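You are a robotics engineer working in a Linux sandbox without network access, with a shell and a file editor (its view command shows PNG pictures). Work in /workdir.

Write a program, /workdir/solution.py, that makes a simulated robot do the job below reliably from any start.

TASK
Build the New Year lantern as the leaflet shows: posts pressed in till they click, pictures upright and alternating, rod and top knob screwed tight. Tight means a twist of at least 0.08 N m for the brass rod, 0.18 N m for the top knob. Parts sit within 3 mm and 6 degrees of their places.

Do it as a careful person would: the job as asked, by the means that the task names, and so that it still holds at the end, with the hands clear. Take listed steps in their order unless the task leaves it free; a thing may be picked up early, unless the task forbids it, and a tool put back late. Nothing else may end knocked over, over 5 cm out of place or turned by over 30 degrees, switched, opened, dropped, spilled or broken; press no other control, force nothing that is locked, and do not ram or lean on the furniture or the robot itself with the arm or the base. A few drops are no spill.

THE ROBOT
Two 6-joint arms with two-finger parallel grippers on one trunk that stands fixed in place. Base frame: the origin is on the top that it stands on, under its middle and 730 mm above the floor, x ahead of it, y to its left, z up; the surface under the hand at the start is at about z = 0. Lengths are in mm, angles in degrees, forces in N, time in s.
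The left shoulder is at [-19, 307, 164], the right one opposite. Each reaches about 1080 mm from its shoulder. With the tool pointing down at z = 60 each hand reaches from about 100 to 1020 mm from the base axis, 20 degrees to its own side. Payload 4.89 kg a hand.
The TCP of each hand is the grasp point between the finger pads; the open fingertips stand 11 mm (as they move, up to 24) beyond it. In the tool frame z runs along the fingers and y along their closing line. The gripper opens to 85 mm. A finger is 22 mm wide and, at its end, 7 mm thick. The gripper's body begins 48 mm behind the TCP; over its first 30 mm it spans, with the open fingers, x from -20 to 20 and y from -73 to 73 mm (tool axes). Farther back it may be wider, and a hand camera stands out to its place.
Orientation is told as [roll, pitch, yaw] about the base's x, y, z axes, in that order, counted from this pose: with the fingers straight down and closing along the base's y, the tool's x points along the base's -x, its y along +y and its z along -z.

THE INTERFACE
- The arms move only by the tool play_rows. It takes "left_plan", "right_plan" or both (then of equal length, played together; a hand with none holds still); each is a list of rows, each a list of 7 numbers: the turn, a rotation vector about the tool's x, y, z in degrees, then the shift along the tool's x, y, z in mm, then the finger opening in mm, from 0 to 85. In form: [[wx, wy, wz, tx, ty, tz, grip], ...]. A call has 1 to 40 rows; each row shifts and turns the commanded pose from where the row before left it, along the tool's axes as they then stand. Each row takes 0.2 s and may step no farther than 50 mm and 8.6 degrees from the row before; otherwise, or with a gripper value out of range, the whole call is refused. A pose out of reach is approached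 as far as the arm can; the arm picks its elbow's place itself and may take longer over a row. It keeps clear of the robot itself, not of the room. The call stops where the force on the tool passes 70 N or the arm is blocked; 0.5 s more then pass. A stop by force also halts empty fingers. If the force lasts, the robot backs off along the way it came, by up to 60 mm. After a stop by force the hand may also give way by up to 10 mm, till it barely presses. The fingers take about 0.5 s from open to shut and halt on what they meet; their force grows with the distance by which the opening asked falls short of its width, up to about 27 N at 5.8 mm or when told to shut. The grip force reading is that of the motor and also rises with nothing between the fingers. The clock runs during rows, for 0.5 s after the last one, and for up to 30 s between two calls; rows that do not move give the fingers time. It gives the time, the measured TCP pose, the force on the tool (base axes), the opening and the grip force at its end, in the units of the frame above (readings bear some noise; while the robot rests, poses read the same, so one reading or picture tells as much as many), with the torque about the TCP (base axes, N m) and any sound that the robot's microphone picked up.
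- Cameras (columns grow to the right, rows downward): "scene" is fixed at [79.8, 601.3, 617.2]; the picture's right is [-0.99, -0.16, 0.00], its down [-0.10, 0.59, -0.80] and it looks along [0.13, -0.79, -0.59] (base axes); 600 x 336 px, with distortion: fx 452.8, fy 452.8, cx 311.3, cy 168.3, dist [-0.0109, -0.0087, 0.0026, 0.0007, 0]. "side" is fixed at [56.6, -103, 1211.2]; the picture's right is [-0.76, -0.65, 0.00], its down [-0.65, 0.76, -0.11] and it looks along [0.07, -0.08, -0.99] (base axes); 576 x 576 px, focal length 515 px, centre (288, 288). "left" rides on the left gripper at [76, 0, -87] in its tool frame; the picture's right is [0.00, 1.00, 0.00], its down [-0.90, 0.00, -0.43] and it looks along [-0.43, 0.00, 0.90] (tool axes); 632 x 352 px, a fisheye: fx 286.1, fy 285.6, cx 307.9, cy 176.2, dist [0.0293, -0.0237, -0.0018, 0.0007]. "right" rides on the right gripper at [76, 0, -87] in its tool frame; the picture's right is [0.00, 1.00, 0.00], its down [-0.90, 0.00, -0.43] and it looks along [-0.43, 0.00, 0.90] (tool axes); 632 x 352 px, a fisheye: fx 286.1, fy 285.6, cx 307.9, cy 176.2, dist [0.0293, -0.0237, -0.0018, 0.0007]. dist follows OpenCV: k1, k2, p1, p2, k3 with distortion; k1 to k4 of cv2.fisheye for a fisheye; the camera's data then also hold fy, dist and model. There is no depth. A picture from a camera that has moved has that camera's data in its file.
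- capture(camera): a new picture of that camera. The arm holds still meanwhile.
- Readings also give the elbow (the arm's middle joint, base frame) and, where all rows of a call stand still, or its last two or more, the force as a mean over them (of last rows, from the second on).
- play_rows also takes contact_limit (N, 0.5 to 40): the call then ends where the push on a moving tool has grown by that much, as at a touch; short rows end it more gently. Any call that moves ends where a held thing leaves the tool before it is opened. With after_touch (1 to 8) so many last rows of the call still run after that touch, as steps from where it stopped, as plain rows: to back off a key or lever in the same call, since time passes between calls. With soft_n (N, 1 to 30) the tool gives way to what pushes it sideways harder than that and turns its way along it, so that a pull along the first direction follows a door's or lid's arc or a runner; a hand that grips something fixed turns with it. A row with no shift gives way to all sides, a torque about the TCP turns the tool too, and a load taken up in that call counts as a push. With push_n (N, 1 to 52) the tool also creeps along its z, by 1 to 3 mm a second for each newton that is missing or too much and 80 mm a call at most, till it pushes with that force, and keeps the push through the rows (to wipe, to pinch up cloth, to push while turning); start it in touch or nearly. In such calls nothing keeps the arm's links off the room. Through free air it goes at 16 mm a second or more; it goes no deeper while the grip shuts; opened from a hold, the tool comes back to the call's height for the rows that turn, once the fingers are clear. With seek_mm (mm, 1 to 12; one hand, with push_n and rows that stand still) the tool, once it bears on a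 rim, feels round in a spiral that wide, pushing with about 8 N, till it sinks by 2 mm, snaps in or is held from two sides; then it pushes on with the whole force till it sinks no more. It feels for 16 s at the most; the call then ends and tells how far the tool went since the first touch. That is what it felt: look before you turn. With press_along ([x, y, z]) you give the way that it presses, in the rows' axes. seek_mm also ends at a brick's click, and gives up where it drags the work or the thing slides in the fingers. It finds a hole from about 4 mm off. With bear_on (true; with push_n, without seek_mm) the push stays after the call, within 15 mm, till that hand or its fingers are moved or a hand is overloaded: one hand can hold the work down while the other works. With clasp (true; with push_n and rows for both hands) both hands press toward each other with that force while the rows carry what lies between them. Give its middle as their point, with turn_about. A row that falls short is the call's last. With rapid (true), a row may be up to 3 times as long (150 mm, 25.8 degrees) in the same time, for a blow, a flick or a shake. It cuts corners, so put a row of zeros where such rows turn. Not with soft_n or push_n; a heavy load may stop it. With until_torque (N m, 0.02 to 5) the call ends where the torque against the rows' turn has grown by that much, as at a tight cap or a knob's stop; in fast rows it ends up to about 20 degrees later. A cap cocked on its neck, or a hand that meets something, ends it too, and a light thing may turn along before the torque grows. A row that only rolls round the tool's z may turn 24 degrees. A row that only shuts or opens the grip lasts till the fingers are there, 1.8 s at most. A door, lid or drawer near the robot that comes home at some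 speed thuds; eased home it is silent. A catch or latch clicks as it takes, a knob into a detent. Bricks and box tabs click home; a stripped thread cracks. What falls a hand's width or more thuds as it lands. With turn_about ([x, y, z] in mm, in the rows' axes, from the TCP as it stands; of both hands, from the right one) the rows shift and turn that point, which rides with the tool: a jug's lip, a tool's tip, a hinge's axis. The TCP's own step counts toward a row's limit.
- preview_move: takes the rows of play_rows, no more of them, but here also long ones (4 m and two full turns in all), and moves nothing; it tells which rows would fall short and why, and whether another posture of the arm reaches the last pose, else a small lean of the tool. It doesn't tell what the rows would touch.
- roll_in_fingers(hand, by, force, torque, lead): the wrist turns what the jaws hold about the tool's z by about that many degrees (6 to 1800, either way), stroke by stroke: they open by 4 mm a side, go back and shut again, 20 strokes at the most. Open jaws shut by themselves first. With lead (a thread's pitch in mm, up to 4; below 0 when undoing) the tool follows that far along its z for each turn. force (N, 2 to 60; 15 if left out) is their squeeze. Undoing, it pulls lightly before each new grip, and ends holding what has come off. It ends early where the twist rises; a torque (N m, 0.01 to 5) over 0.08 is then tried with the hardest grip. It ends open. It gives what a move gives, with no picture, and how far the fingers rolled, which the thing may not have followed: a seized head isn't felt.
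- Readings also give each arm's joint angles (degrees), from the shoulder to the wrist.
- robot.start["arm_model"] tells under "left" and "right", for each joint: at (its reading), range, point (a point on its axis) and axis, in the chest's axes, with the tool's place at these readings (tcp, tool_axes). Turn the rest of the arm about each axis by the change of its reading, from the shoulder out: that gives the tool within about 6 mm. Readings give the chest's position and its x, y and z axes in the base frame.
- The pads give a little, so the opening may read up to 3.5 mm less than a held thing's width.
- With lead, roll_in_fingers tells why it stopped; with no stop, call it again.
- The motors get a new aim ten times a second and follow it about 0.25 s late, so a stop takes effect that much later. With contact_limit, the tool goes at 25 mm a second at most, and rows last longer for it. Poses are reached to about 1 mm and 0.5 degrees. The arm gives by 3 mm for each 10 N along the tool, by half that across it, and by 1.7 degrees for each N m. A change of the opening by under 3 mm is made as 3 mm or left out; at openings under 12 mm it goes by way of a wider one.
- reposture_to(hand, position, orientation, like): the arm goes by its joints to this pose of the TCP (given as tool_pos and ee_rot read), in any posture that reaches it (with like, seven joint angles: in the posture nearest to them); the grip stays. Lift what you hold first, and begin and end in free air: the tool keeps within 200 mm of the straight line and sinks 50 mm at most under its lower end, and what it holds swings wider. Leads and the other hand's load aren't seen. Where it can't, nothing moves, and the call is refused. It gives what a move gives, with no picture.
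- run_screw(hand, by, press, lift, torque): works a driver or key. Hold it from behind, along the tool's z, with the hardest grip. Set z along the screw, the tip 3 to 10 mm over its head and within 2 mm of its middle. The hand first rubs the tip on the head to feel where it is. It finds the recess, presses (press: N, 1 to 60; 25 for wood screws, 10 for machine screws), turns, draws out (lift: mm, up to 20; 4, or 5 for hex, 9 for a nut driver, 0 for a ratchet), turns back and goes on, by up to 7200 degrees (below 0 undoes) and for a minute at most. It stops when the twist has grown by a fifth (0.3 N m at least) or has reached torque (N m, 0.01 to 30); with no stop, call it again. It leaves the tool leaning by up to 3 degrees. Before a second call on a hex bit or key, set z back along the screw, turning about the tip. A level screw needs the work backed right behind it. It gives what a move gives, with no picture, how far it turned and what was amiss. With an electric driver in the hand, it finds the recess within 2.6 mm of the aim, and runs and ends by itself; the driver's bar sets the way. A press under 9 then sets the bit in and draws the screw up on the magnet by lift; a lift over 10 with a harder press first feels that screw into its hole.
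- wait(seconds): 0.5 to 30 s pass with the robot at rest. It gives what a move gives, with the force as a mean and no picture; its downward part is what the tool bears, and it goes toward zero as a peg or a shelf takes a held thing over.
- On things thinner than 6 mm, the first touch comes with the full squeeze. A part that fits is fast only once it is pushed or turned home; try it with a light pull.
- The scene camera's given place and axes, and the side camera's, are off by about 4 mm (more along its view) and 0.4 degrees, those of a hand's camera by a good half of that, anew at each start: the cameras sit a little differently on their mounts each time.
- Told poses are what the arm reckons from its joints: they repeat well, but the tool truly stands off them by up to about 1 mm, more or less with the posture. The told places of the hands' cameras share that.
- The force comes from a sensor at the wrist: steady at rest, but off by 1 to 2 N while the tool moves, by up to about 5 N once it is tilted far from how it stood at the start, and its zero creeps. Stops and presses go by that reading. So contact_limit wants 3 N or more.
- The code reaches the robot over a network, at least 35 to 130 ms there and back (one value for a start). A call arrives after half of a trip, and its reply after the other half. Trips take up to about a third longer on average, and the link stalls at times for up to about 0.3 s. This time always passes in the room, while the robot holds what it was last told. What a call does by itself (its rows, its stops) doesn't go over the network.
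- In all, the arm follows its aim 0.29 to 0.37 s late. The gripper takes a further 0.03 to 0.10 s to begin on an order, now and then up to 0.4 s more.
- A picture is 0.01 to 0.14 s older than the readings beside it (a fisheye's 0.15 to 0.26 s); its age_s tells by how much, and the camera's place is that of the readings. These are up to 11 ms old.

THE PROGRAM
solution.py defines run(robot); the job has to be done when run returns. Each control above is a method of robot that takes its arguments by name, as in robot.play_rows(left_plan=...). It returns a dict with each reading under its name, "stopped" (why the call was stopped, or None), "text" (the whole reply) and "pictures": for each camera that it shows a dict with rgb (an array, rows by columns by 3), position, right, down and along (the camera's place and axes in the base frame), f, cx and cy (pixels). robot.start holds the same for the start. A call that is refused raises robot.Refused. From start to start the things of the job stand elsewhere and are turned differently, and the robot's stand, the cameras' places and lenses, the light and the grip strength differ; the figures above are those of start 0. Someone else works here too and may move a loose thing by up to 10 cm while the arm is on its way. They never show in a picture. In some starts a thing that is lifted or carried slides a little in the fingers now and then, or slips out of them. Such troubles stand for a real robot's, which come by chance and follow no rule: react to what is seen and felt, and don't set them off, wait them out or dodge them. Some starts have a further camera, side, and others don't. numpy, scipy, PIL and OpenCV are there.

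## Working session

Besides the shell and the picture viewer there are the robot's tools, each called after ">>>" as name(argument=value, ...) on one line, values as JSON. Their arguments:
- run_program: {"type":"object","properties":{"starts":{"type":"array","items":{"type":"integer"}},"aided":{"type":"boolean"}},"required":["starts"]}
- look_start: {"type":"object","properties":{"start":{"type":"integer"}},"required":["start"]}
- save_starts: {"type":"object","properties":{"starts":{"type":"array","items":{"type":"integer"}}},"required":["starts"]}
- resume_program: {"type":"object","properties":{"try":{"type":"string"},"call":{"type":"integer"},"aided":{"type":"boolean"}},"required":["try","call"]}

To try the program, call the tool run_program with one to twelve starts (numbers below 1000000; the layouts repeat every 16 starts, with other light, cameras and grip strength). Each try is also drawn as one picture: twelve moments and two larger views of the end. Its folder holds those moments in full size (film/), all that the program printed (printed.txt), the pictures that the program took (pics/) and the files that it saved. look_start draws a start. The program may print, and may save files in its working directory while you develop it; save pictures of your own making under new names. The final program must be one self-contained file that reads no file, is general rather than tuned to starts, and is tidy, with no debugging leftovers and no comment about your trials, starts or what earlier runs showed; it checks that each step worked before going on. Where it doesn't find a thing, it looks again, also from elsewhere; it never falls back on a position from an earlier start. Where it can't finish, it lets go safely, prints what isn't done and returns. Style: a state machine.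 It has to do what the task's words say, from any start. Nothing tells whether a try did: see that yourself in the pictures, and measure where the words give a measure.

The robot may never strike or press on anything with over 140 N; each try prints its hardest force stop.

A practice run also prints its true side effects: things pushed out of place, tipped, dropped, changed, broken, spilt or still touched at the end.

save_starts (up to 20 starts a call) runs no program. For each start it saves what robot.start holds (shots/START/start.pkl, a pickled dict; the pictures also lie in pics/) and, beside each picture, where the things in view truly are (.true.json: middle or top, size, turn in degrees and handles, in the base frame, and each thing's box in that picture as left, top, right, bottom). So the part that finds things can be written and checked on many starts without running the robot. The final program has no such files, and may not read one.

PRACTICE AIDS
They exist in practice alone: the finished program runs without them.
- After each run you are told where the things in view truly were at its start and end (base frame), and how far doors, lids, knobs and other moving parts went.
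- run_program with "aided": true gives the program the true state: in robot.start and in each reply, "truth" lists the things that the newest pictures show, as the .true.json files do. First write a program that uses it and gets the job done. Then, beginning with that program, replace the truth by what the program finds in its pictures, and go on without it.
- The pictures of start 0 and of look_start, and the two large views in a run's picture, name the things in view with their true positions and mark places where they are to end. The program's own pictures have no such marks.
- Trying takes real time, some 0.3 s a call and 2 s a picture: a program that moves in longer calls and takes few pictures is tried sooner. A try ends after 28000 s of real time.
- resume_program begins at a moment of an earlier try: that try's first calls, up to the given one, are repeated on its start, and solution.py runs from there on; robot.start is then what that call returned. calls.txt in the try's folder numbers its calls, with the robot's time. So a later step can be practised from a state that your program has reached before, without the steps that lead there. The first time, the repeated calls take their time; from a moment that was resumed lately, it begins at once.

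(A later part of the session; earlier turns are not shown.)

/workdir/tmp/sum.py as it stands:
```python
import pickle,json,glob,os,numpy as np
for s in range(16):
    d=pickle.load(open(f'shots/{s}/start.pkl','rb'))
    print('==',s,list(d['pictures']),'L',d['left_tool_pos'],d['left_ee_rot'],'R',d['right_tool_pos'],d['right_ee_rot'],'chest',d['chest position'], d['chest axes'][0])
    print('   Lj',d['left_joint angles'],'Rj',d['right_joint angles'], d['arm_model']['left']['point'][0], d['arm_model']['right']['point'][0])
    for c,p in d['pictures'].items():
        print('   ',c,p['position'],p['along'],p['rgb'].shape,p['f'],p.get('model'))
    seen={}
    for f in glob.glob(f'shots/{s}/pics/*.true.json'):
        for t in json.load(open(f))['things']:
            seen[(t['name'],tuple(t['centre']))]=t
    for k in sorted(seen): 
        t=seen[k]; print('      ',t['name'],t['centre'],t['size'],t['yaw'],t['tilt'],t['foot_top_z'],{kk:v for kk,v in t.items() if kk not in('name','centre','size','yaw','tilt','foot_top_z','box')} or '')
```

```bash
cd /workdir && cat > tmp/mont.py <<'E'
import pickle,numpy as np,cv2
def mont(ims,cols,w):
    ims=[cv2.resize(i,(w,int(w*ims[0].shape[0]/ims[0].shape[1])),interpolation=cv2.INTER_AREA) for i in ims]
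    while len(ims)%cols: ims.append(np.zeros_like(ims[0]))
    return np.vstack([np.hstack(ims[i:i+cols]) for i in range(0,len(ims),cols)])
for cam in ['scene','side','left','right']:
    ims=[]
    for s in range(16):
        d=pickle.load(open(f'shots/{s}/start.pkl','rb'))
        if cam in d['pictures']:
            im=np.ascontiguousarray(d['pictures'][cam]['rgb'][...,::-1]); cv2.putText(im,str(s),(5,25),0,0.9,(0,255,0),2); ims.append(im)
    cv2.imwrite(f'tmp/m_{cam}.png',mont(ims,3 if cam!='side' else 3,600))
E
python3 tmp/mont.py
```

```text
(no output)
```

View /workdir/tmp/m_side.png

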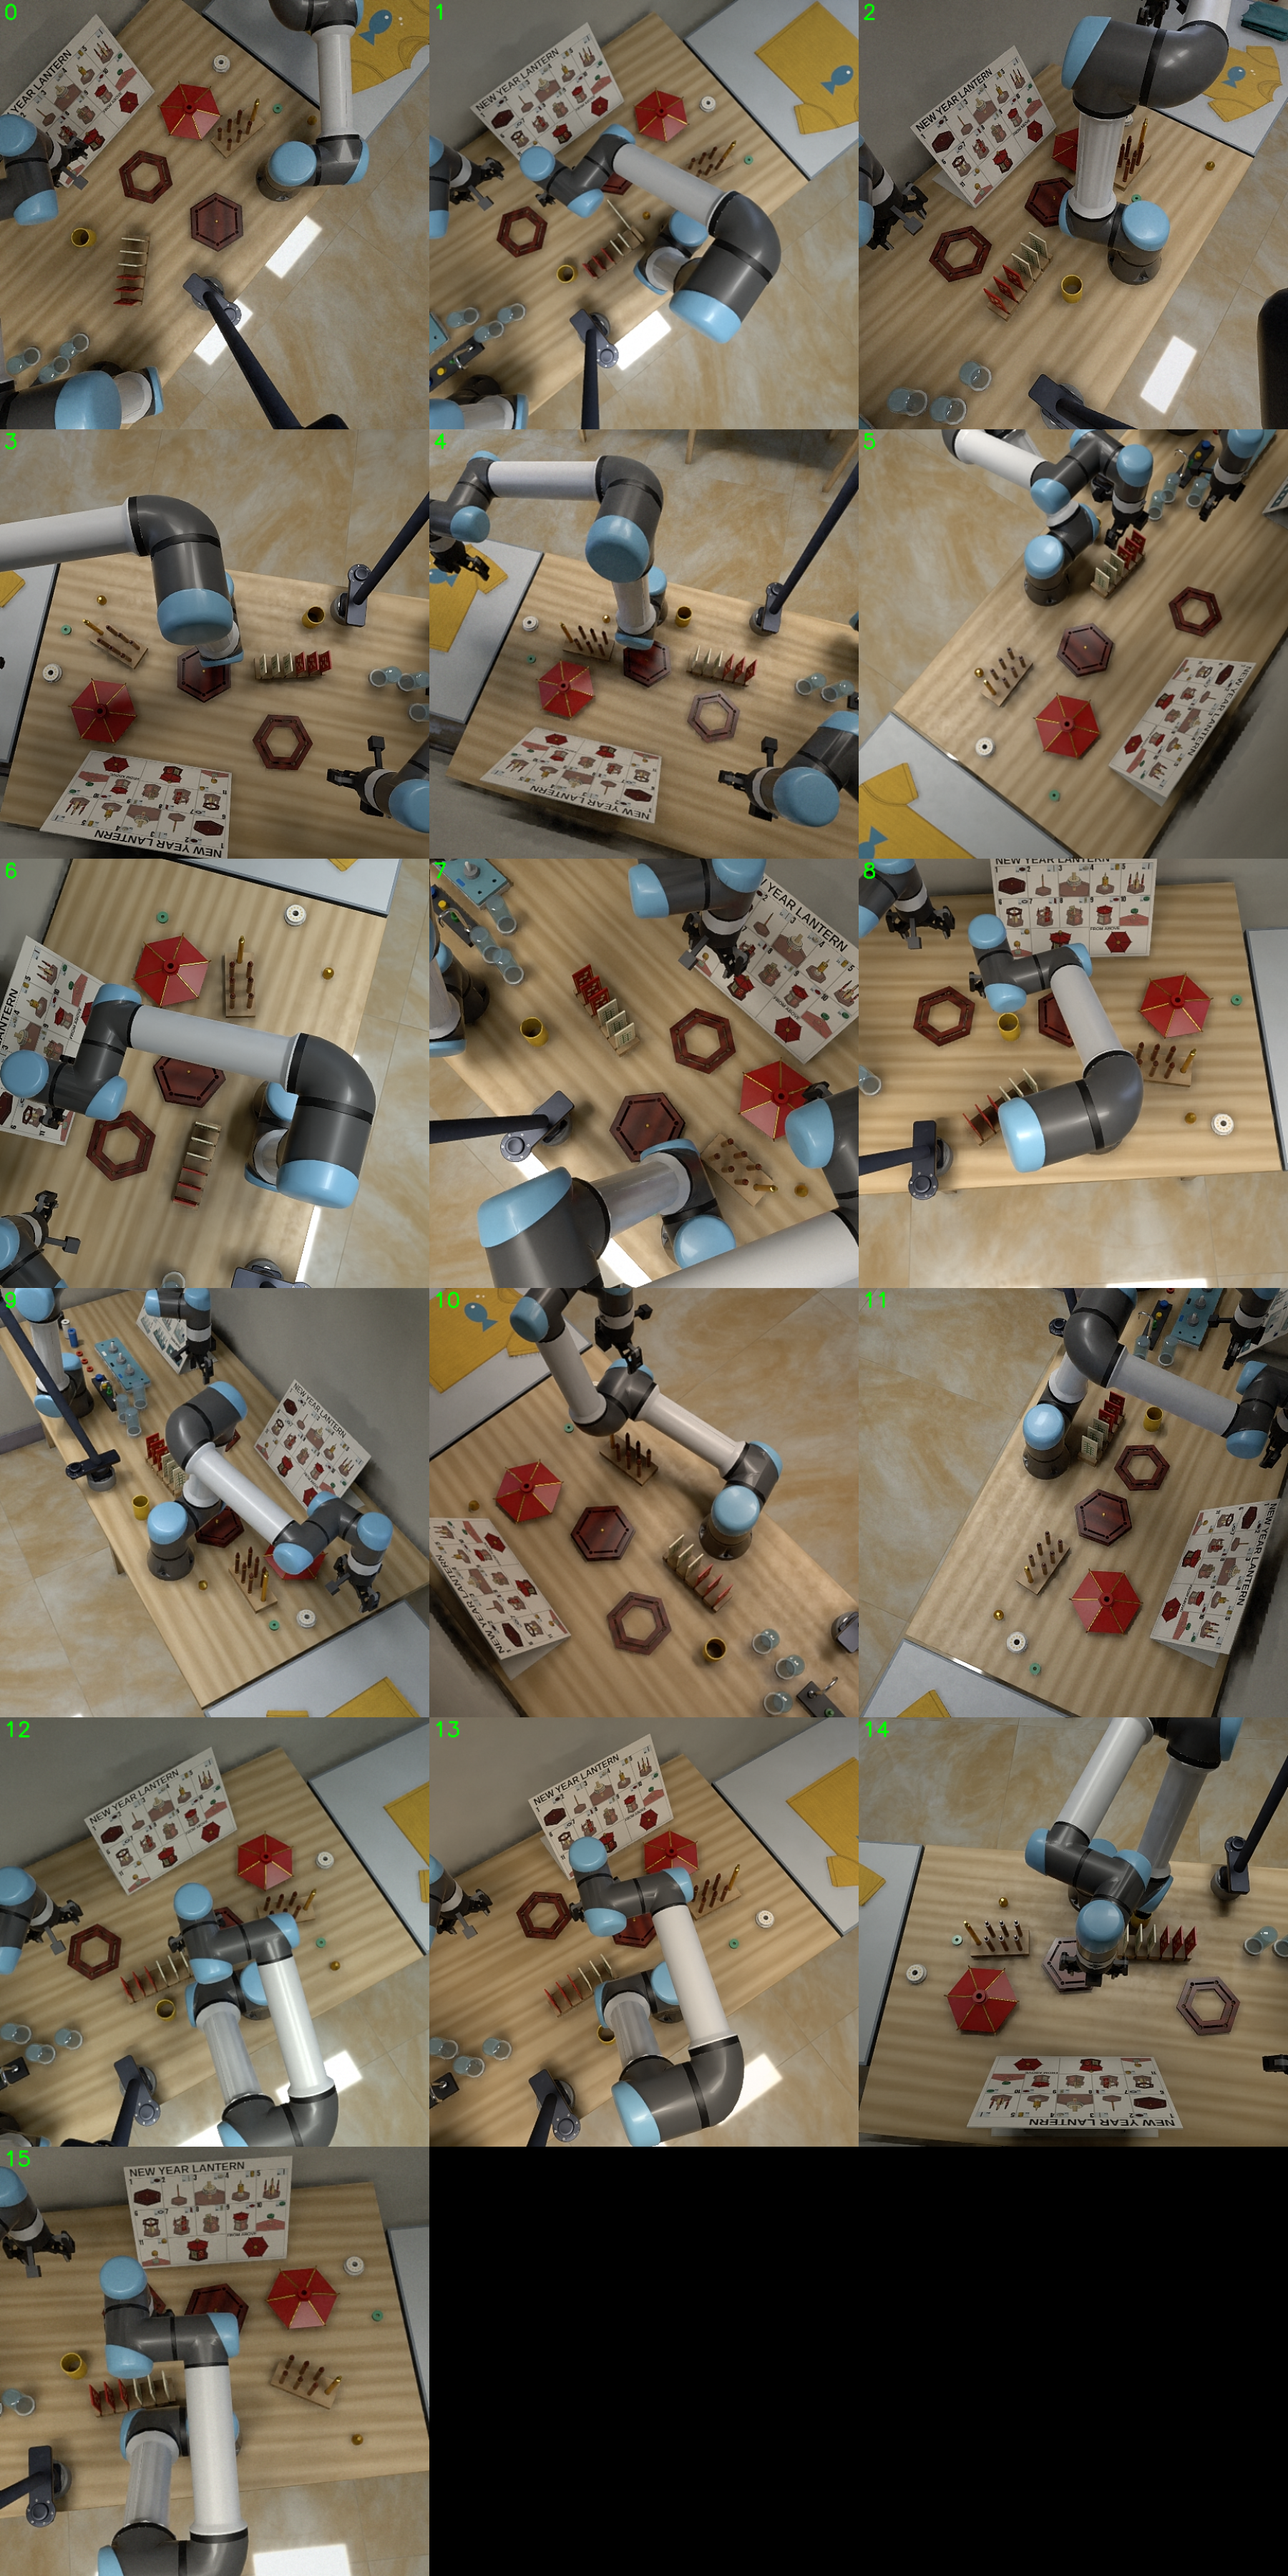

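View /workdir/tmp/m_scene.png

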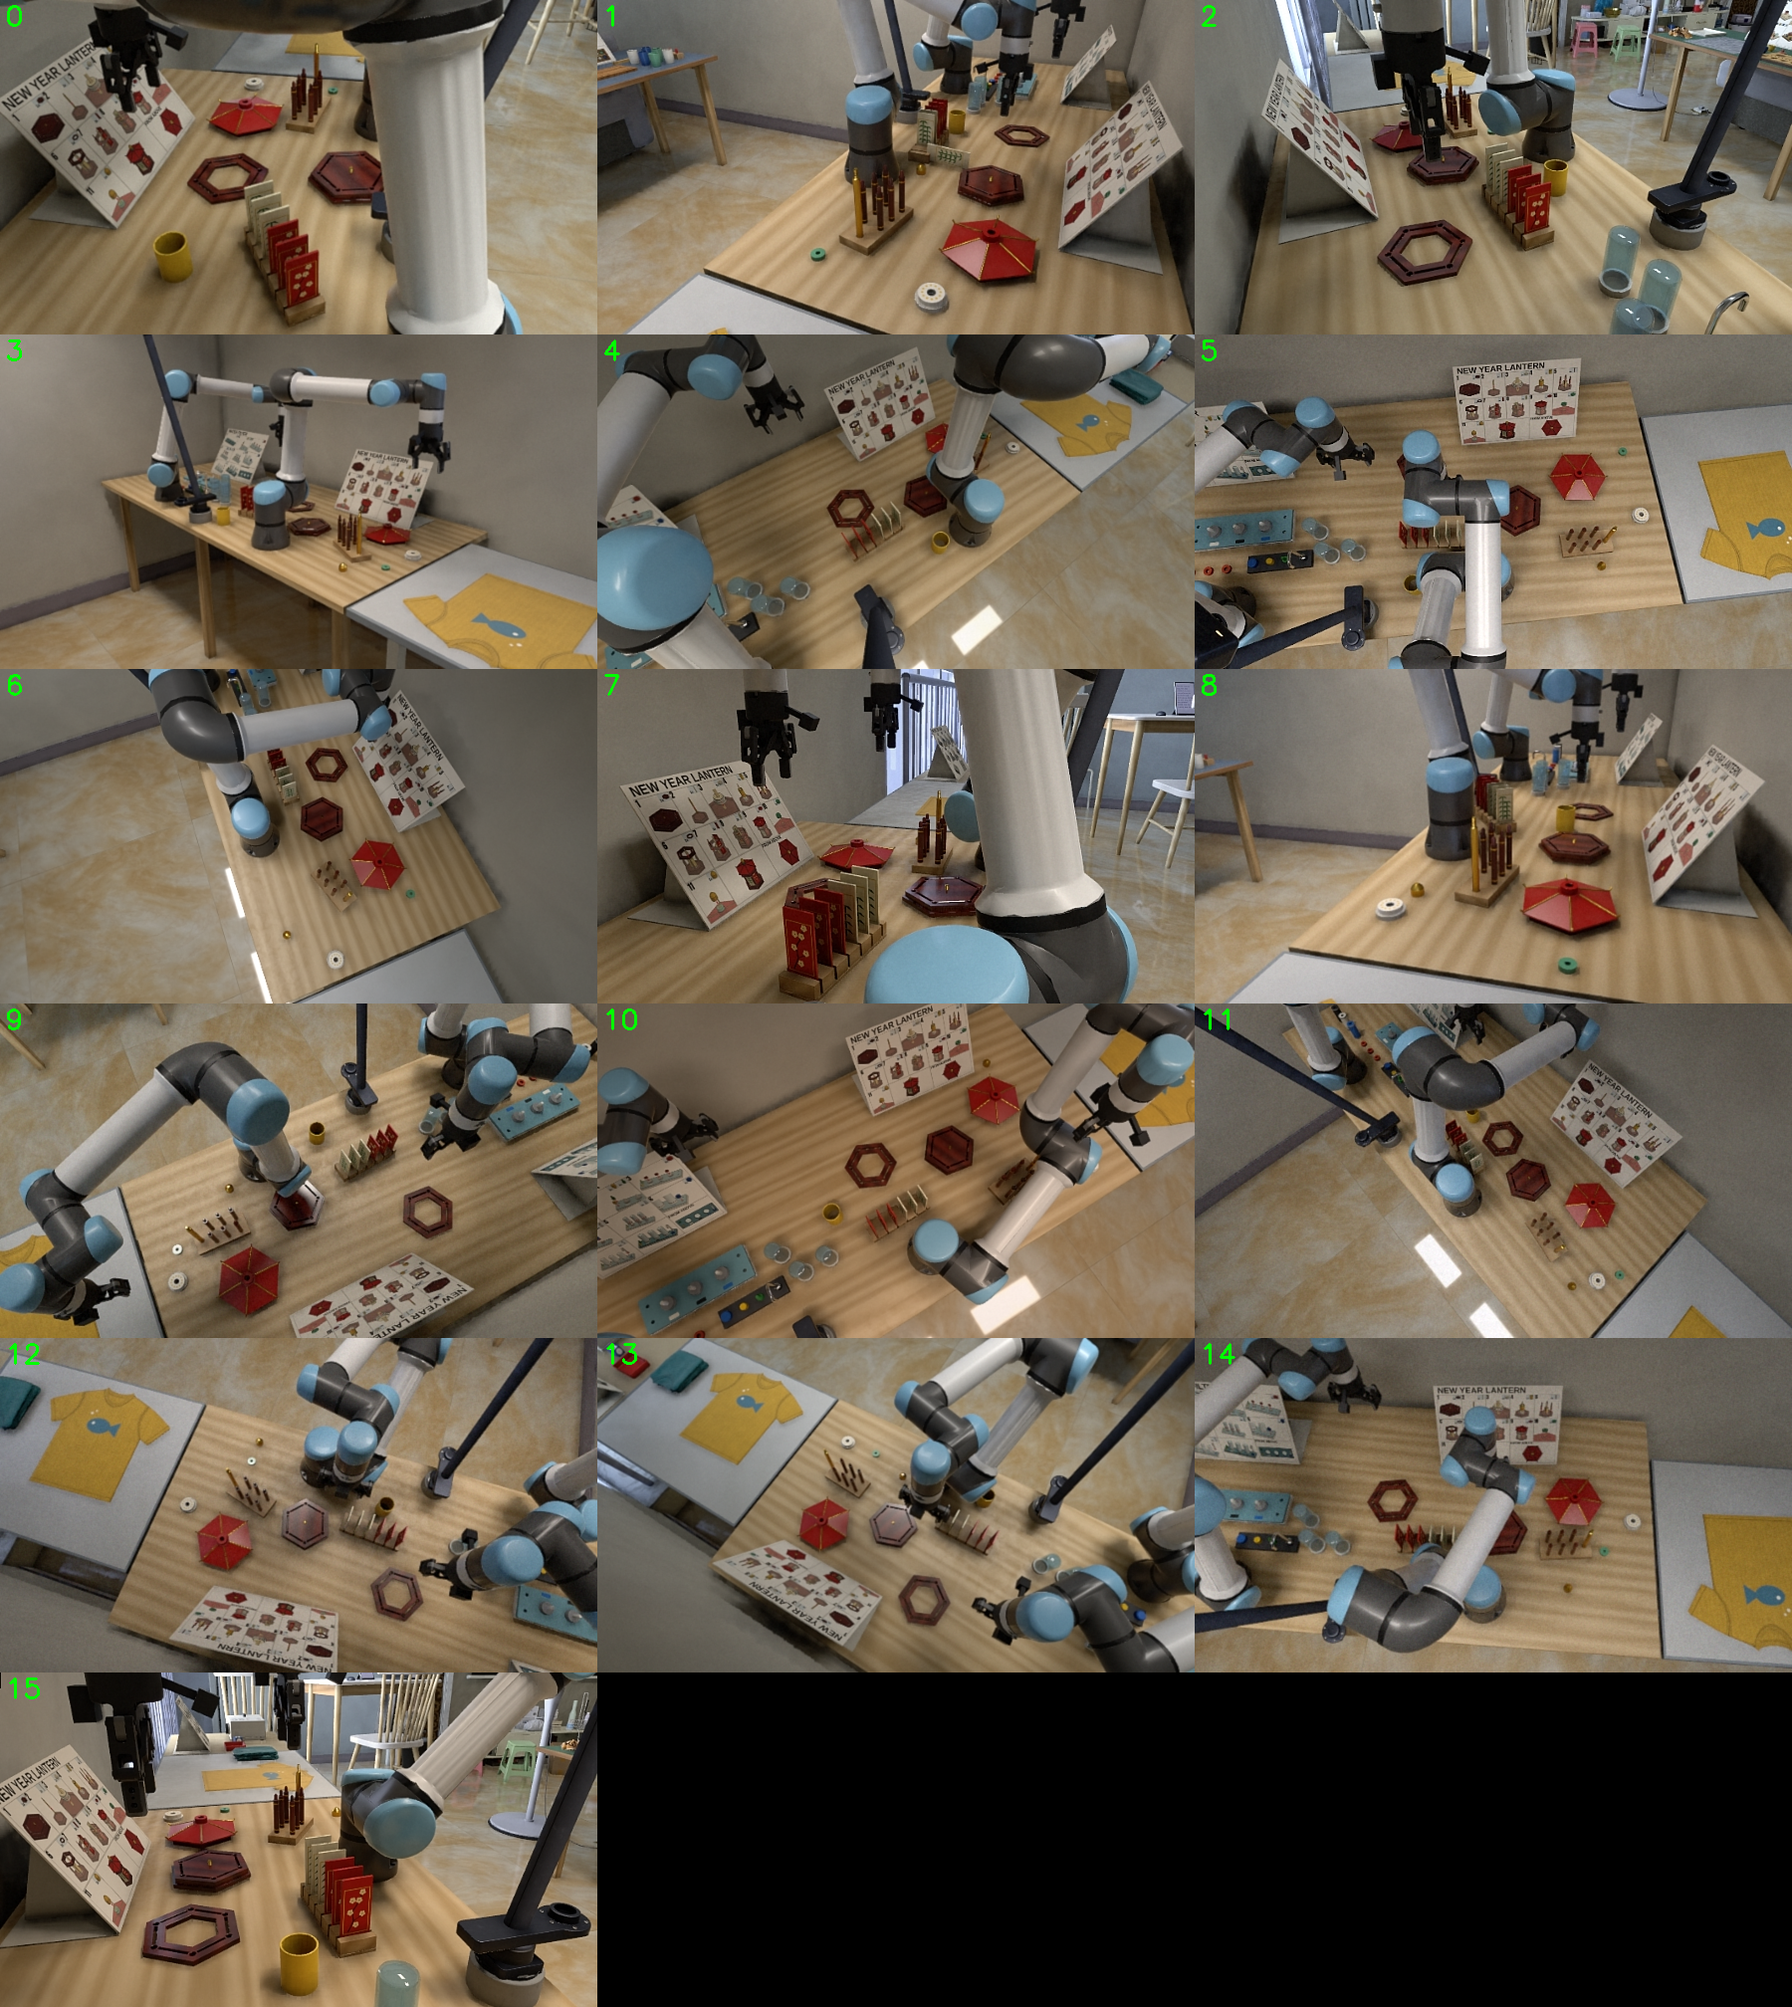

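```bash
cd /workdir && python3 tmp/sum.py | grep -v "pane\|post\|fisheye" | sed -n '/== 10/,$p' | cut -c1-170; python3 tmp/sum.py | grep -v " 0 \[" | grep "^      "
```

```text
== 10 ['scene', 'right', 'left', 'side'] L [561.1, -2.2, 333.3] [0.0, 0.0, 0.0] R [70.8, -851.6, 410.3] [-0.1, -0.1, -0.1] chest [0.1, 0.1, 164.0] [1.0, 0.0, 0.0]
   Lj [28.3, 20.7, 0.0, 67.3, 88.0, 90.0, 28.3] Rj [109.5, -75.1, 0.0, 60.4, -14.8, 90.0, 109.6] [60.0, 420.0, 0.0] [60.0, -420.0, 0.0]
    scene [ -51.2 -268.  1236.7] [ 0.2899 -0.1708 -0.9417] (336, 600, 3) 385.6 radial
    side [ 579.1 -183.6 1564.6] [-0.2384 -0.2723 -0.9322] (576, 576, 3) 764.6 None
       brass rod [123.0, -843.0, 92.0] [14.0, 14.0, 175.0] -172.0 0 [5.0, 180.0] 
       jade ring [180.0, -989.0, 5.0] [30.0, 30.0, 10.0] 65.0 0 [0.0, 10.0] 
       lantern base [320.0, -655.0, 19.0] [188.0, 163.0, 37.0] -158.0 0 [0.0, 37.0] 
       lantern crown [410.0, -394.0, 5.0] [180.0, 156.0, 10.0] 6.0 0 [0.0, 10.0] 
       lantern roof [402.0, -895.0, 28.0] [213.0, 186.0, 56.0] -86.0 0 [0.0, 56.0] 
       light ring [32.0, -1041.0, 10.0] [58.0, 58.0, 20.0] 113.0 0 [0.0, 20.0] 
       shade tube [312.0, -208.0, 35.0] [55.0, 55.0, 70.0] 109.0 0 [0.0, 70.0] 
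== 11 ['scene', 'right', 'left', 'side'] L [474.4, -15.9, 261.3] [0.0, 0.0, 0.0] R [653.5, -282.2, 271.9] [0.0, 0.0, 0.0] chest [-0.0, 0.0, 163.9] [1.0, 0.0, 0.0]
   Lj [33.6, 13.8, 0.0, 87.1, 100.8, 90.0, 33.6] Rj [0.4, 14.6, 0.0, 84.4, 99.0, 90.0, 0.4] [60.0, 420.0, 0.0] [60.0, -420.0, 0.0]
    scene [ -23.2 -750.6 1104.5] [ 0.2381  0.2623 -0.9351] (336, 600, 3) 289.0 radial
    side [  408.9 -1039.5  1426.9] [-0.1437  0.3345 -0.9314] (576, 576, 3) 659.5 None
       brass rod [185.0, -804.0, 92.0] [14.0, 14.0, 175.0] 170.0 0 [5.0, 180.0] 
       jade ring [297.0, -1018.0, 5.0] [30.0, 30.0, 10.0] 34.0 0 [0.0, 10.0] 
       lantern base [303.0, -537.0, 19.0] [188.0, 163.0, 37.0] -178.0 0 [0.0, 37.0] 
       lantern crown [353.0, -329.0, 5.0] [180.0, 156.0, 10.0] 86.0 0 [0.0, 10.0] 
       lantern roof [407.0, -773.0, 28.0] [213.0, 186.0, 56.0] 80.0 0 [0.0, 56.0] 
       light ring [223.0, -975.0, 10.0] [58.0, 58.0, 20.0] 176.0 0 [0.0, 20.0] 
       shade tube [327.0, -167.0, 35.0] [55.0, 55.0, 70.0] -85.0 0 [0.0, 70.0] 
== 12 ['scene', 'right', 'left', 'side'] L [387.4, -28.8, 348.5] [0.0, -0.1, -0.1] R [222.8, -318.2, 283.0] [-0.1, -0.1, 0.2] chest [0.0, 0.0, 164.0] [1.0, 0.0, 0.0]
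   Lj [39.9, 6.4, 0.0, 83.0, 89.5, 90.0, 39.8] Rj [-12.1, -53.1, 0.0, 127.5, 74.5, 90.1, -12.3] [60.0, 420.0, 0.0] [60.0, -420.0, 0.0]
    scene [ 561.6 -316.9 1152.1] [-0.2882 -0.0888 -0.9534] (336, 600, 3) 338.1 radial
    side [ -96.  -198.6 1485.5] [ 0.2491 -0.1347 -0.9591] (576, 576, 3) 668.7 None
       brass rod [222.0, -685.0, 92.0] [14.0, 14.0, 175.0] 163.0 0 [5.0, 180.0] 
       jade ring [107.0, -673.0, 5.0] [30.0, 30.0, 10.0] -85.0 0 [0.0, 10.0] 
       lantern base [278.0, -410.0, 19.0] [188.0, 163.0, 37.0] 16.0 0 [0.0, 37.0] 
       lantern crown [414.0, -49.0, 5.0] [180.0, 156.0, 10.0] 149.0 0 [0.0, 10.0] 
       lantern roof [420.0, -655.0, 28.0] [213.0, 186.0, 56.0] -90.0 0 [0.0, 56.0] 
       light ring [335.0, -829.0, 10.0] [58.0, 58.0, 20.0] 162.0 0 [0.0, 20.0] 
       shade tube [143.0, -162.0, 35.0] [55.0, 55.0, 70.0] -77.0 0 [0.0, 70.0] 
== 13 ['scene', 'right', 'left', 'side'] L [470.3, -64.9, 265.3] [0.0, 0.0, 0.0] R [311.9, -357.3, 271.5] [0.0, 0.0, 0.1] chest [0.1, -0.1, 164.0] [1.0, 0.0, 0.0]
   Lj [37.6, 18.3, 0.0, 80.5, 98.8, 90.0, 37.6] Rj [-17.2, -39.3, 0.0, 126.2, 86.9, 90.0, -17.2] [60.0, 420.0, 0.0] [60.0, -420.0, 0.0]
    scene [ 583.  -252.7 1047.4] [-0.3205 -0.1815 -0.9297] (336, 600, 3) 292.6 radial
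    side [-131.2 -192.  1370.2] [ 0.2864 -0.1915 -0.9388] (576, 576, 3) 621.3 None
       brass rod [244.0, -779.0, 92.0] [14.0, 14.0, 175.0] 176.0 0 [5.0, 180.0] 
       jade ring [89.0, -684.0, 5.0] [30.0, 30.0, 10.0] -33.0 0 [0.0, 10.0] 
       lantern base [320.0, -465.0, 19.0] [188.0, 163.0, 37.0] -12.0 0 [0.0, 37.0] 
       lantern crown [499.0, -240.0, 5.0] [180.0, 156.0, 10.0] -8.0 0 [0.0, 10.0] 
       lantern roof [443.0, -690.0, 28.0] [213.0, 186.0, 56.0] -92.0 0 [0.0, 56.0] 
       light ring [100.0, -815.0, 10.0] [58.0, 58.0, 20.0] 152.0 0 [0.0, 20.0] 
       shade tube [67.0, -210.0, 35.0] [55.0, 55.0, 70.0] -100.0 0 [0.0, 70.0] 
== 14 ['scene', 'right', 'left', 'side'] L [561.1, -14.3, 315.0] [0.0, 0.0, 0.0] R [385.7, -407.2, 256.7] [0.0, 0.0, 0.0] chest [-0.1, -0.1, 164.1] [1.0, 0.0, 0.0]
   Lj [29.3, 21.7, 0.0, 68.6, 90.3, 90.0, 29.3] Rj [-22.0, -26.9, 0.0, 123.4, 96.4, 90.0, -22.0] [60.0, 420.0, 0.0] [60.0, -420.0, 0.0]
    scene [-215.3 -507.6 1453.8] [ 0.3868  0.0295 -0.9217] (336, 600, 3) 452.8 radial
    side [ 629.1 -425.7 1127.1] [-0.3646 -0.0294 -0.9307] (576, 576, 3) 537.8 None
       brass rod [258.0, -741.0, 92.0] [14.0, 14.0, 175.0] -174.0 0 [5.0, 180.0] 
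       jade ring [248.0, -811.0, 5.0] [30.0, 30.0, 10.0] -152.0 0 [0.0, 10.0] 
       lantern base [293.0, -459.0, 19.0] [188.0, 163.0, 37.0] -81.0 0 [0.0, 37.0] 
       lantern crown [383.0, -73.0, 5.0] [180.0, 156.0, 10.0] 99.0 0 [0.0, 10.0] 
       lantern roof [420.0, -705.0, 28.0] [213.0, 186.0, 56.0] -90.0 0 [0.0, 56.0] 
       light ring [361.0, -908.0, 10.0] [58.0, 58.0, 20.0] -54.0 0 [0.0, 20.0] 
       shade tube [141.0, -269.0, 35.0] [55.0, 55.0, 70.0] 98.0 0 [0.0, 70.0] 
== 15 ['scene', 'right', 'left', 'side'] L [467.5, -83.3, 298.8] [0.0, 0.0, 0.0] R [255.9, -292.2, 322.5] [0.0, 0.1, 0.0] chest [-0.1, 0.1, 164.0] [1.0, 0.0, 0.0]
   Lj [39.1, 19.6, 0.0, 73.9, 93.4, 90.0, 39.1] Rj [-1.8, -42.9, 0.0, 119.7, 76.7, 90.0, -1.7] [60.0, 420.0, 0.0] [60.0, -420.0, 0.0]
    scene [386.8 431.  441.5] [-0.2186 -0.8984 -0.3809] (336, 600, 3) 436.1 radial
    side [-148.6 -400.8 1442.5] [ 0.28   -0.03   -0.9595] (576, 576, 3) 739.6 None
       brass rod [148.0, -732.0, 92.0] [14.0, 14.0, 175.0] 150.0 0 [5.0, 180.0] 
       jade ring [351.0, -909.0, 5.0] [30.0, 30.0, 10.0] 136.0 0 [0.0, 10.0] 
       lantern base [405.0, -464.0, 19.0] [188.0, 163.0, 37.0] 155.0 0 [0.0, 37.0] 
       lantern crown [442.0, -239.0, 5.0] [180.0, 156.0, 10.0] -88.0 0 [0.0, 10.0] 
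       lantern roof [421.0, -707.0, 28.0] [213.0, 186.0, 56.0] -91.0 0 [0.0, 56.0] 
       light ring [506.0, -870.0, 10.0] [58.0, 58.0, 20.0] -63.0 0 [0.0, 20.0] 
       shade tube [286.0, -74.0, 35.0] [55.0, 55.0, 70.0] -109.0 0 [0.0, 70.0] 
       bamboo pane [153.0, -251.0, 69.0] [52.0, 4.0, 126.0] 1.0 3 [6.0, 132.0] 
       bamboo pane [236.0, -290.0, 29.0] [52.0, 4.0, 126.0] -180.0 93 [0.0, 59.0] 
       bamboo pane [143.0, -227.0, 69.0] [52.0, 4.0, 126.0] 35.0 3 [6.0, 132.0] 
```

```bash
cd /workdir && cat > lib0.py <<'E'
import numpy as np, cv2, math
from scipy.spatial.transform import Rotation as Rot
R0=np.diag([-1.,1.,-1.])
def rot_of(rpy): return Rot.from_euler('xyz',rpy,degrees=True).as_matrix()@R0
def rpy_of(R): return Rot.from_matrix(R@R0).as_euler('xyz',degrees=True)
def project(pic,P):
    P=np.asarray(P,float); d=P-np.asarray(pic['position'])
    x=d@np.asarray(pic['right']); y=d@np.asarray(pic['down']); z=d@np.asarray(pic['along'])
    fy=pic.get('fy',pic['f']); k=pic.get('dist')
    if pic.get('model')=='fisheye':
        r=np.hypot(x,y)+1e-12; t=np.arctan2(r,z); td=t*(1+k[0]*t**2+k[1]*t**4+k[2]*t**6+k[3]*t**8)
        u,v=x/r*td,y/r*td
    else:
        u,v=x/z,y/z
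        if k is not None:
            r2=u*u+v*v; s=1+k[0]*r2+k[1]*r2**2+k[4]*r2**3
            u,v=u*s+2*k[2]*u*v+k[3]*(r2+2*u*u), v*s+k[2]*(r2+2*v*v)+2*k[3]*u*v
    return np.stack([pic['f']*u+pic['cx'],fy*v+pic['cy']],-1)
def rays(pic,uv):
    uv=np.asarray(uv,float); fy=pic.get('fy',pic['f']); k=pic.get('dist')
    u=(uv[...,0]-pic['cx'])/pic['f']; v=(uv[...,1]-pic['cy'])/fy
    if pic.get('model')=='fisheye':
        td=np.hypot(u,v)+1e-12; t=td.copy()
        for _ in range(12): t=td/(1+k[0]*t**2+k[1]*t**4+k[2]*t**6+k[3]*t**8)
        x,y,z=u/td*np.sin(t),v/td*np.sin(t),np.cos(t)
    else:
        x,y=u,v
        if k is not None:
            for _ in range(8):
                r2=x*x+y*y; s=1+k[0]*r2+k[1]*r2**2+k[4]*r2**3
                x,y=(u-2*k[2]*x*y-k[3]*(r2+2*x*x))/s,(v-k[2]*(r2+2*y*y)-2*k[3]*x*y)/s
        z=np.ones_like(x)
    d=x[...,None]*np.asarray(pic['right'])+y[...,None]*np.asarray(pic['down'])+z[...,None]*np.asarray(pic['along'])
    return d/np.linalg.norm(d,axis=-1,keepdims=True)
def onplane(pic,uv,z):
    d=rays(pic,uv); p=np.asarray(pic['position']); return p+d*((z-p[2])/d[...,2])[...,None]
def ortho(pic,c,half,z,res):
    n=int(2*half/res); g=(np.arange(n)-(n-1)/2)*res
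    P=np.stack([c[0]-g[:,None]+0*g[None],c[1]-g[None]+0*g[:,None],np.full((n,n),float(z))],-1)
    uv=project(pic,P).astype(np.float32)
    return cv2.remap(pic['rgb'],uv[...,0],uv[...,1],cv2.INTER_CUBIC)
class Hand:
    def __init__(s,robot,side='right'):
        s.r=robot; s.side=side; s.last=robot.start; s.grip=85
    @property
    def p(s): return np.array(s.last[s.side+'_tool_pos'],float)
    @property
    def R(s): return rot_of(s.last[s.side+'_ee_rot'])
    @property
    def q(s): return np.array(s.last[s.side+'_joint angles'],float)
    def rows(s,p,R,step=45,astep=8,grip=None,p0=None,Ra=None):
        p0=s.p if p0 is None else p0; Ra=s.R if Ra is None else Ra
        w=Rot.from_matrix(Ra.T@R).as_rotvec(); d=np.asarray(p,float)-p0
        n=max(1,math.ceil(np.linalg.norm(d)/step),math.ceil(np.degrees(np.linalg.norm(w))/astep))
        out=[]
        for i in range(n):
            Ri=Ra@Rot.from_rotvec(w*i/n).as_matrix()
            out.append([*map(float,np.degrees(w/n)),*map(float,Ri.T@d/n),float(s.grip if grip is None else grip)])
        return out
    def play(s,rows,**k):
        for i in range(0,len(rows),40):
            s.last=s.r.play_rows(**{s.side+'_plan':rows[i:i+40]},**k)
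            if s.last['stopped']: print('STOP',s.last['stopped']); break
        s.grip=rows[-1][6]
        return s.last
    def go(s,p,rpy,step=45,astep=8,grip=None,**k):
        R=rot_of(rpy) if np.shape(rpy)==(3,) else rpy
        return s.play(s.rows(p,R,step,astep,grip),**k)
    def shot(s,cam=None):
        cam=cam or s.side
        return s.r.capture(camera=cam)['pictures'][cam]
E
python3 - <<'E'
import pickle,sys
sys.path.insert(0,'/workdir')
from lib0 import *
d=pickle.load(open('/workdir/shots/2/start.pkl','rb'))
p=d['pictures']['side']
im=ortho(p,(350,-400),600,0,1.5)
cv2.imwrite('/workdir/tmp/o.png',im[...,::-1])
E
```

```text
(no output)
```

View /workdir/tmp/o.png

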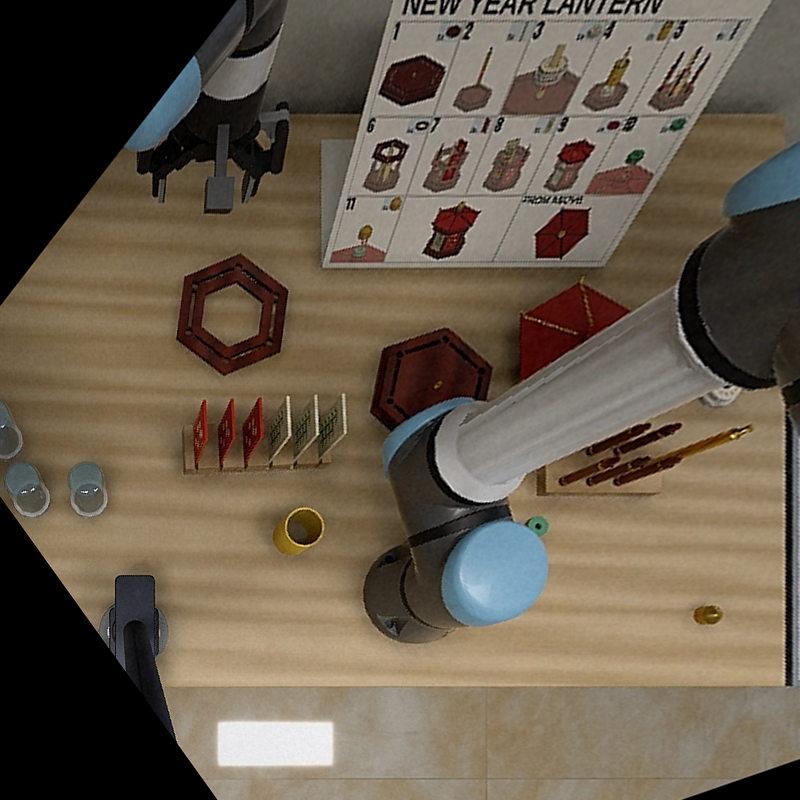

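```bash
cd /workdir && cat > mk.sh <<'E'
#!/bin/bash
# usage: mk.sh prog.py  -> solution.py = lib0 + prog
cat lib0.py $1 > solution.py
E
chmod +x mk.sh && mkdir -p ex && cat > ex/e1.py <<'E'
import pickle
def run(robot):
    h=Hand(robot); pics={}
    print([m for m in dir(robot) if not m.startswith('_')])
    def look(name,tgt,dist,pitch,yaw=0):
        R=rot_of([0,pitch,yaw]); al=R@np.array([-0.43,0,0.903]); cam=np.array(tgt)-al*dist
        p=cam-R@np.array([76,0,-87.])
        r=h.go(p,R); print(name,p.round(),h.p,h.q,r['t'],list(r['pictures']))
        pics[name]=h.shot()
    r=h.go([400,-620,330],[0,0,0]); print(r['text']); print(r.keys())
    for j,y in enumerate([-620,-500,-380]):
        for i,s in enumerate([190,90]):
            look(f'leaf{i}{j}',[551+s*.6,y,s*.8],170,-28)
    h.go([400,-400,300],[0,0,0])
    look('base',[359,-442,25],210,25); look('base2',[359,-442,25],170,0)
    h.go([400,-400,300],[0,0,0])
    look('crown',[475,-148,10],210,25); look('crown2',[475,-148,10],170,0)
    h.go([400,-300,300],[0,0,0])
    look('panes',[275,-180,130],200,25)
    h.go([400,-400,330],[0,0,0])
    look('roof',[415,-657,40],230,25)
    h.go([350,-650,330],[0,0,0])
    look('posts',[243,-680,127],230,25)
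    h.go([350,-850,330],[0,0,0])
    look('light',[366,-871,20],140,0)
    h.go([350,-850,330],[0,0,0])
    look('knob',[30,-860,20],150,0)
    pickle.dump(pics,open('pics.pkl','wb'))
E
./mk.sh ex/e1.py
```

```text
(no output)
```

>>> run_program(starts=[2], aided=true)

```text
start 2: the program ran to its end; ended at 42 s after 38 calls; force stops 0; side effects: none; picture: runs/002_start2/film.png
truly, at the start (base frame, mm): lantern base middle [359.0, -442.0, 19.0], turned -12.0 degrees; light ring middle [366.0, -871.0, 10.0], turned 89.0 degrees; shade tube middle [145.0, -237.0, 35.0], turned 46.0 degrees; lantern crown middle [475.0, -148.0, 5.0], turned -7.0 degrees; blossom pane middle [271.0, -91.0, 69.0], turned 3.0 degrees; blossom pane middle [273.0, -127.0, 69.0], turned 3.0 degrees; blossom pane middle [274.0, -162.0, 69.0], turned 3.0 degrees; bamboo pane middle [276.0, -198.0, 69.0], turned 3.0 degrees; bamboo pane middle [277.0, -234.0, 69.0], turned 3.0 degrees; bamboo pane middle [279.0, -270.0, 69.0], turned 3.0 degrees; lantern roof middle [415.0, -657.0, 28.0], turned -180.0 degrees; jade ring middle [159.0, -602.0, 5.0], turned -76.0 degrees; brass rod middle [243.0, -752.0, 92.0], turned 180.0 degrees; lantern post middle [222.0, -630.0, 69.0], turned 180.0 degrees; lantern post middle [222.0, -670.0, 69.0], turned 180.0 degrees; lantern post middle [221.0, -710.0, 69.0], turned 180.0 degrees
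truly, at the end (base frame, mm): lantern base middle [359.0, -442.0, 19.0], turned -12.0 degrees; light ring middle [366.0, -871.0, 10.0], turned 89.0 degrees; shade tube middle [145.0, -237.0, 35.0], turned 46.0 degrees; lantern crown middle [475.0, -148.0, 5.0], turned -7.0 degrees; blossom pane middle [271.0, -91.0, 69.0], turned 3.0 degrees; blossom pane middle [273.0, -127.0, 69.0], turned 3.0 degrees; blossom pane middle [274.0, -162.0, 69.0], turned 3.0 degrees; bamboo pane middle [276.0, -198.0, 69.0], turned 3.0 degrees; bamboo pane middle [277.0, -234.0, 69.0], turned 3.0 degrees; bamboo pane middle [279.0, -270.0, 69.0], turned 3.0 degrees; lantern roof middle [415.0, -657.0, 28.0], turned -180.0 degrees; jade ring middle [159.0, -602.0, 5.0], turned -76.0 degrees; brass rod middle [243.0, -752.0, 92.0], turned 180.0 degrees; lantern post middle [222.0, -630.0, 69.0], turned 180.0 degrees; lantern post middle [222.0, -670.0, 69.0], turned 180.0 degrees; lantern post middle [221.0, -710.0, 69.0], turned 180.0 degrees
0.1
left_joint angles: [38.0, 18.7, 0.0, 79.4, 98.1, 90.0, 38.0]
left_elbow: [163.0, 331.0, 566.9]
right_tool_pos: [400.6, -619.4, 329.7]
right_ee_rot: [-0.1, 0.0, 0.0]
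right_contact_force: [0.0, -0.6, -0.2]
right_torque: [0.1, -0.01, 0.0]
right_finger_gap: 85.1
right_gripper_force: 0.0
right_joint angles: [-50.2, -16.6, 0.0, 106.5, 90.0, 90.0, -50.2]
right_elbow: [-11.9, -322.1, 571.1]
right joints allow a turn about the tool's z of: [220.0, -120.0]
chest position: [-0.1, 0.2, 164.1]
chest axes: [[1.0, 0.0, 0.0], [0.0, 1.0, 0.0], [0.0, 0.0, 1.0]]
dict_keys(['stopped', 'text', 't', 'left_tool_pos', 'left_ee_rot', 'left_contact_force', 'left_torque', 'left_finger_gap', 'left_gripper_force', 'left_joint angles', 'left_elbow', 'right_tool_pos', 'right_ee_rot', 'right_contact_force', 'right_torque', 'right_finger_gap', 'right_gripper_force', 'right_joint angles', 'right_elbow', "right joints allow a turn about the tool's z of", 'chest position', 'chest axes', 'truth', 'pictures'])
leaf00 [ 636. -620.  212.] [ 635.9 -619.8  212.4] [-38.8   7.4   0.  112.6 142.1  72.9 -35.5] 4.2 []
leaf10 [ 576. -620.  132.] [ 577.  -620.7  132.4] [-43.8   7.8   0.  126.9 155.8  70.8 -40.3] 5.7 []
leaf01 [ 636. -500.  212.] [ 636.7 -499.7  211.2] [-26.2   3.6   0.  118.2 147.5  78.2 -23.5] 7.2 []
leaf11 [ 576. -500.  132.] [ 576.1 -499.5  132.2] [-30.3   3.6   0.  133.  161.7  76.3 -27.3] 8.7 []
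leaf02 [ 636. -380.  212.] [ 636.6 -380.4  212.4] [-11.9   3.3   0.  118.6 149.   84.5 -10.4] 10.3 []
leaf12 [ 576. -380.  132.] [ 576.  -380.1  131.6] [-13.7   3.8   0.  133.9 165.3  83.5 -12.2] 11.7 []
base [ 389. -442.  124.] [ 388.3 -442.2  123.2] [-20.9  -1.7   0.  123.5  97.8  98.9 -18.9] 15.4 []
base2 [ 362. -442.   92.] [ 362.2 -441.4   91.7] [-30.4 -20.1   0.  145.9 125.8  89.9 -30.3] 17.0 []
crown [ 505. -148.  109.] [ 506.1 -147.7  108.7] [13.9 22.4  0.  96.2 94.4 84.4 12.7] 21.2 []
crown2 [ 478. -148.   77.] [ 504.7 -147.7  107.7] [13.9 21.7  0.  97.3 95.9 84.6 13. ] 22.2 []
panes [ 305. -180.  219.] [ 304.7 -180.6  220.2] [ 16.2  -9.2   0.  114.4  80.8  83.5  14.6] 25.7 []
roof [ 445. -657.  159.] [ 444.6 -658.2  159.9] [-40.3  10.5   0.  105.1  96.  106.  -37.4] 30.0 []
posts [ 273. -680.  246.] [ 273.1 -679.9  246.5] [-58.8 -12.5   0.  115.6  89.2 110.9 -56.2] 33.3 []
light [ 382. -871.   59.] [ 383.5 -872.1   59.7] [-68.3  20.2   0.  111.6 131.9  90.1 -68.2] 37.2 []
knob [  42. -860.   68.] [  42.5 -859.9   66.6] [-110.     6.     0.   129.   134.5   89.9 -110.5] 42.1 []
```

```bash
cd /workdir/runs/002_start2 && ls . pics film | head -70; head -12 printed.txt; sed -n 18,24p calls.txt | cut -c1-400; python3 - <<'E'
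import pickle,cv2,numpy as np
P=pickle.load(open('pics.pkl','rb'))
f=lambda k:P[k]['rgb'][:250,60:570,::-1]
cv2.imwrite('/workdir/tmp/a.png',np.vstack([np.hstack([f(f'leaf{i}{j}') for j in (0,1,2)]) for i in (0,1)])[::-1,::-1])
E
```

```text
.:
calls.txt
film
film.png
pics
pics.pkl
printed.txt
solution.py

film:
00_0s.png
01_6s.png
02_6s.png
03_12s.png
04_17s.png
05_22s.png
06_22s.png
07_28s.png
08_33s.png
09_40s.png
10_40s.png
11_42s.png

pics:
000_left.json
000_left.png
000_right.json
000_right.png
000_scene.json
000_scene.png
000_side.json
000_side.png
003_right.json
003_right.png
006_right.json
006_right.png
008_right.json
008_right.png
010_right.json
010_right.png
012_right.json
012_right.png
015_right.json
015_right.png
018_right.json
018_right.png
021_right.json
021_right.png
024_right.json
024_right.png
027_right.json
027_right.png
030_right.json
030_right.png
034_right.json
034_right.png
038_right.json
038_right.png
041_right.json
041_right.png
045_right.json
045_right.png
['Refused', 'start']
t: 2.3
left_tool_pos: [469.3, -69.7, 269.9]
left_ee_rot: [0.0, 0.0, 0.0]
left_contact_force: [0.0, -0.3, -0.1]
left_torque: [0.05, 0.0, 0.01]
left_finger_gap: 85.1
left_gripper_force: 0.1
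left_joint angles: [38.0, 18.7, 0.0, 79.4, 98.1, 90.0, 38.0]
left_elbow: [163.0, 331.0, 566.9]
right_tool_pos: [400.6, -619.4, 329.7]
right_ee_rot: [-0.1, 0.0, 0.0]
18 17.1 s capture
19 18.8 s play_rows
20 21.2 s play_rows
21 21.3 s capture
22 22.2 s play_rows
23 22.3 s capture
24 24.2 s play_rows
```

View /workdir/tmp/a.png

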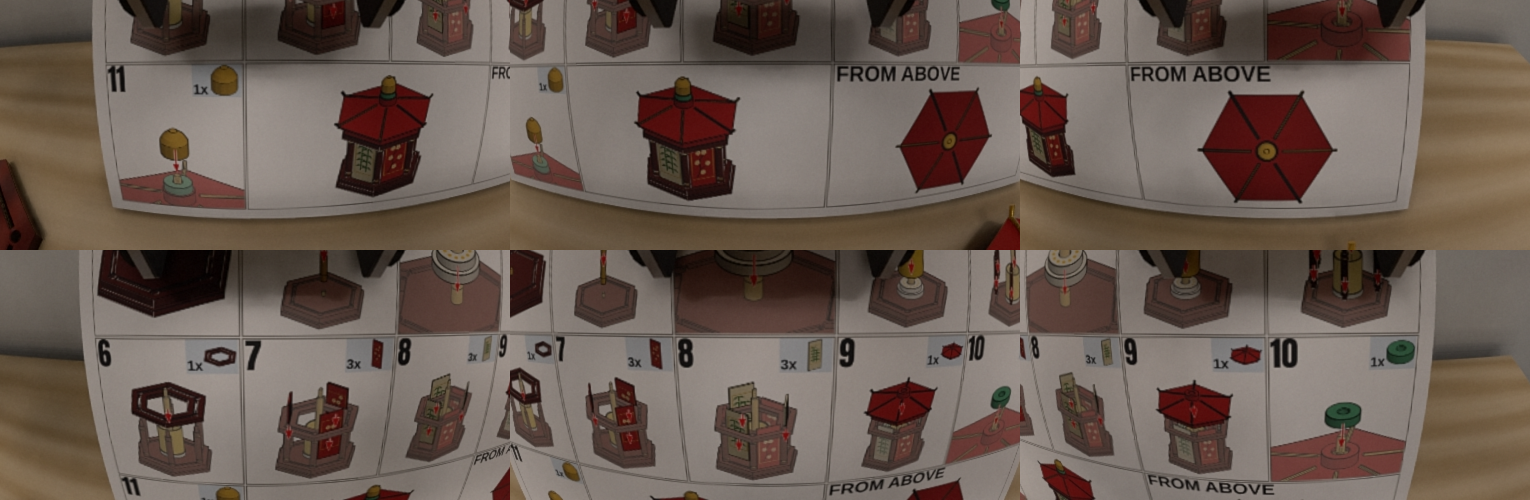

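```bash
cd /workdir/runs/002_start2 && grep -n "STOP" printed.txt; python3 - <<'E'
import pickle,cv2,numpy as np
P=pickle.load(open('pics.pkl','rb'))
f=lambda k:P[k]['rgb'][:,:,::-1]
cv2.imwrite('/workdir/tmp/a.png',np.vstack([np.hstack([f(k) for k in r]) for r in (('base','base2'),('crown','panes'),('roof','posts'),('light','knob'))]))
E
```

```text
(no output)
```

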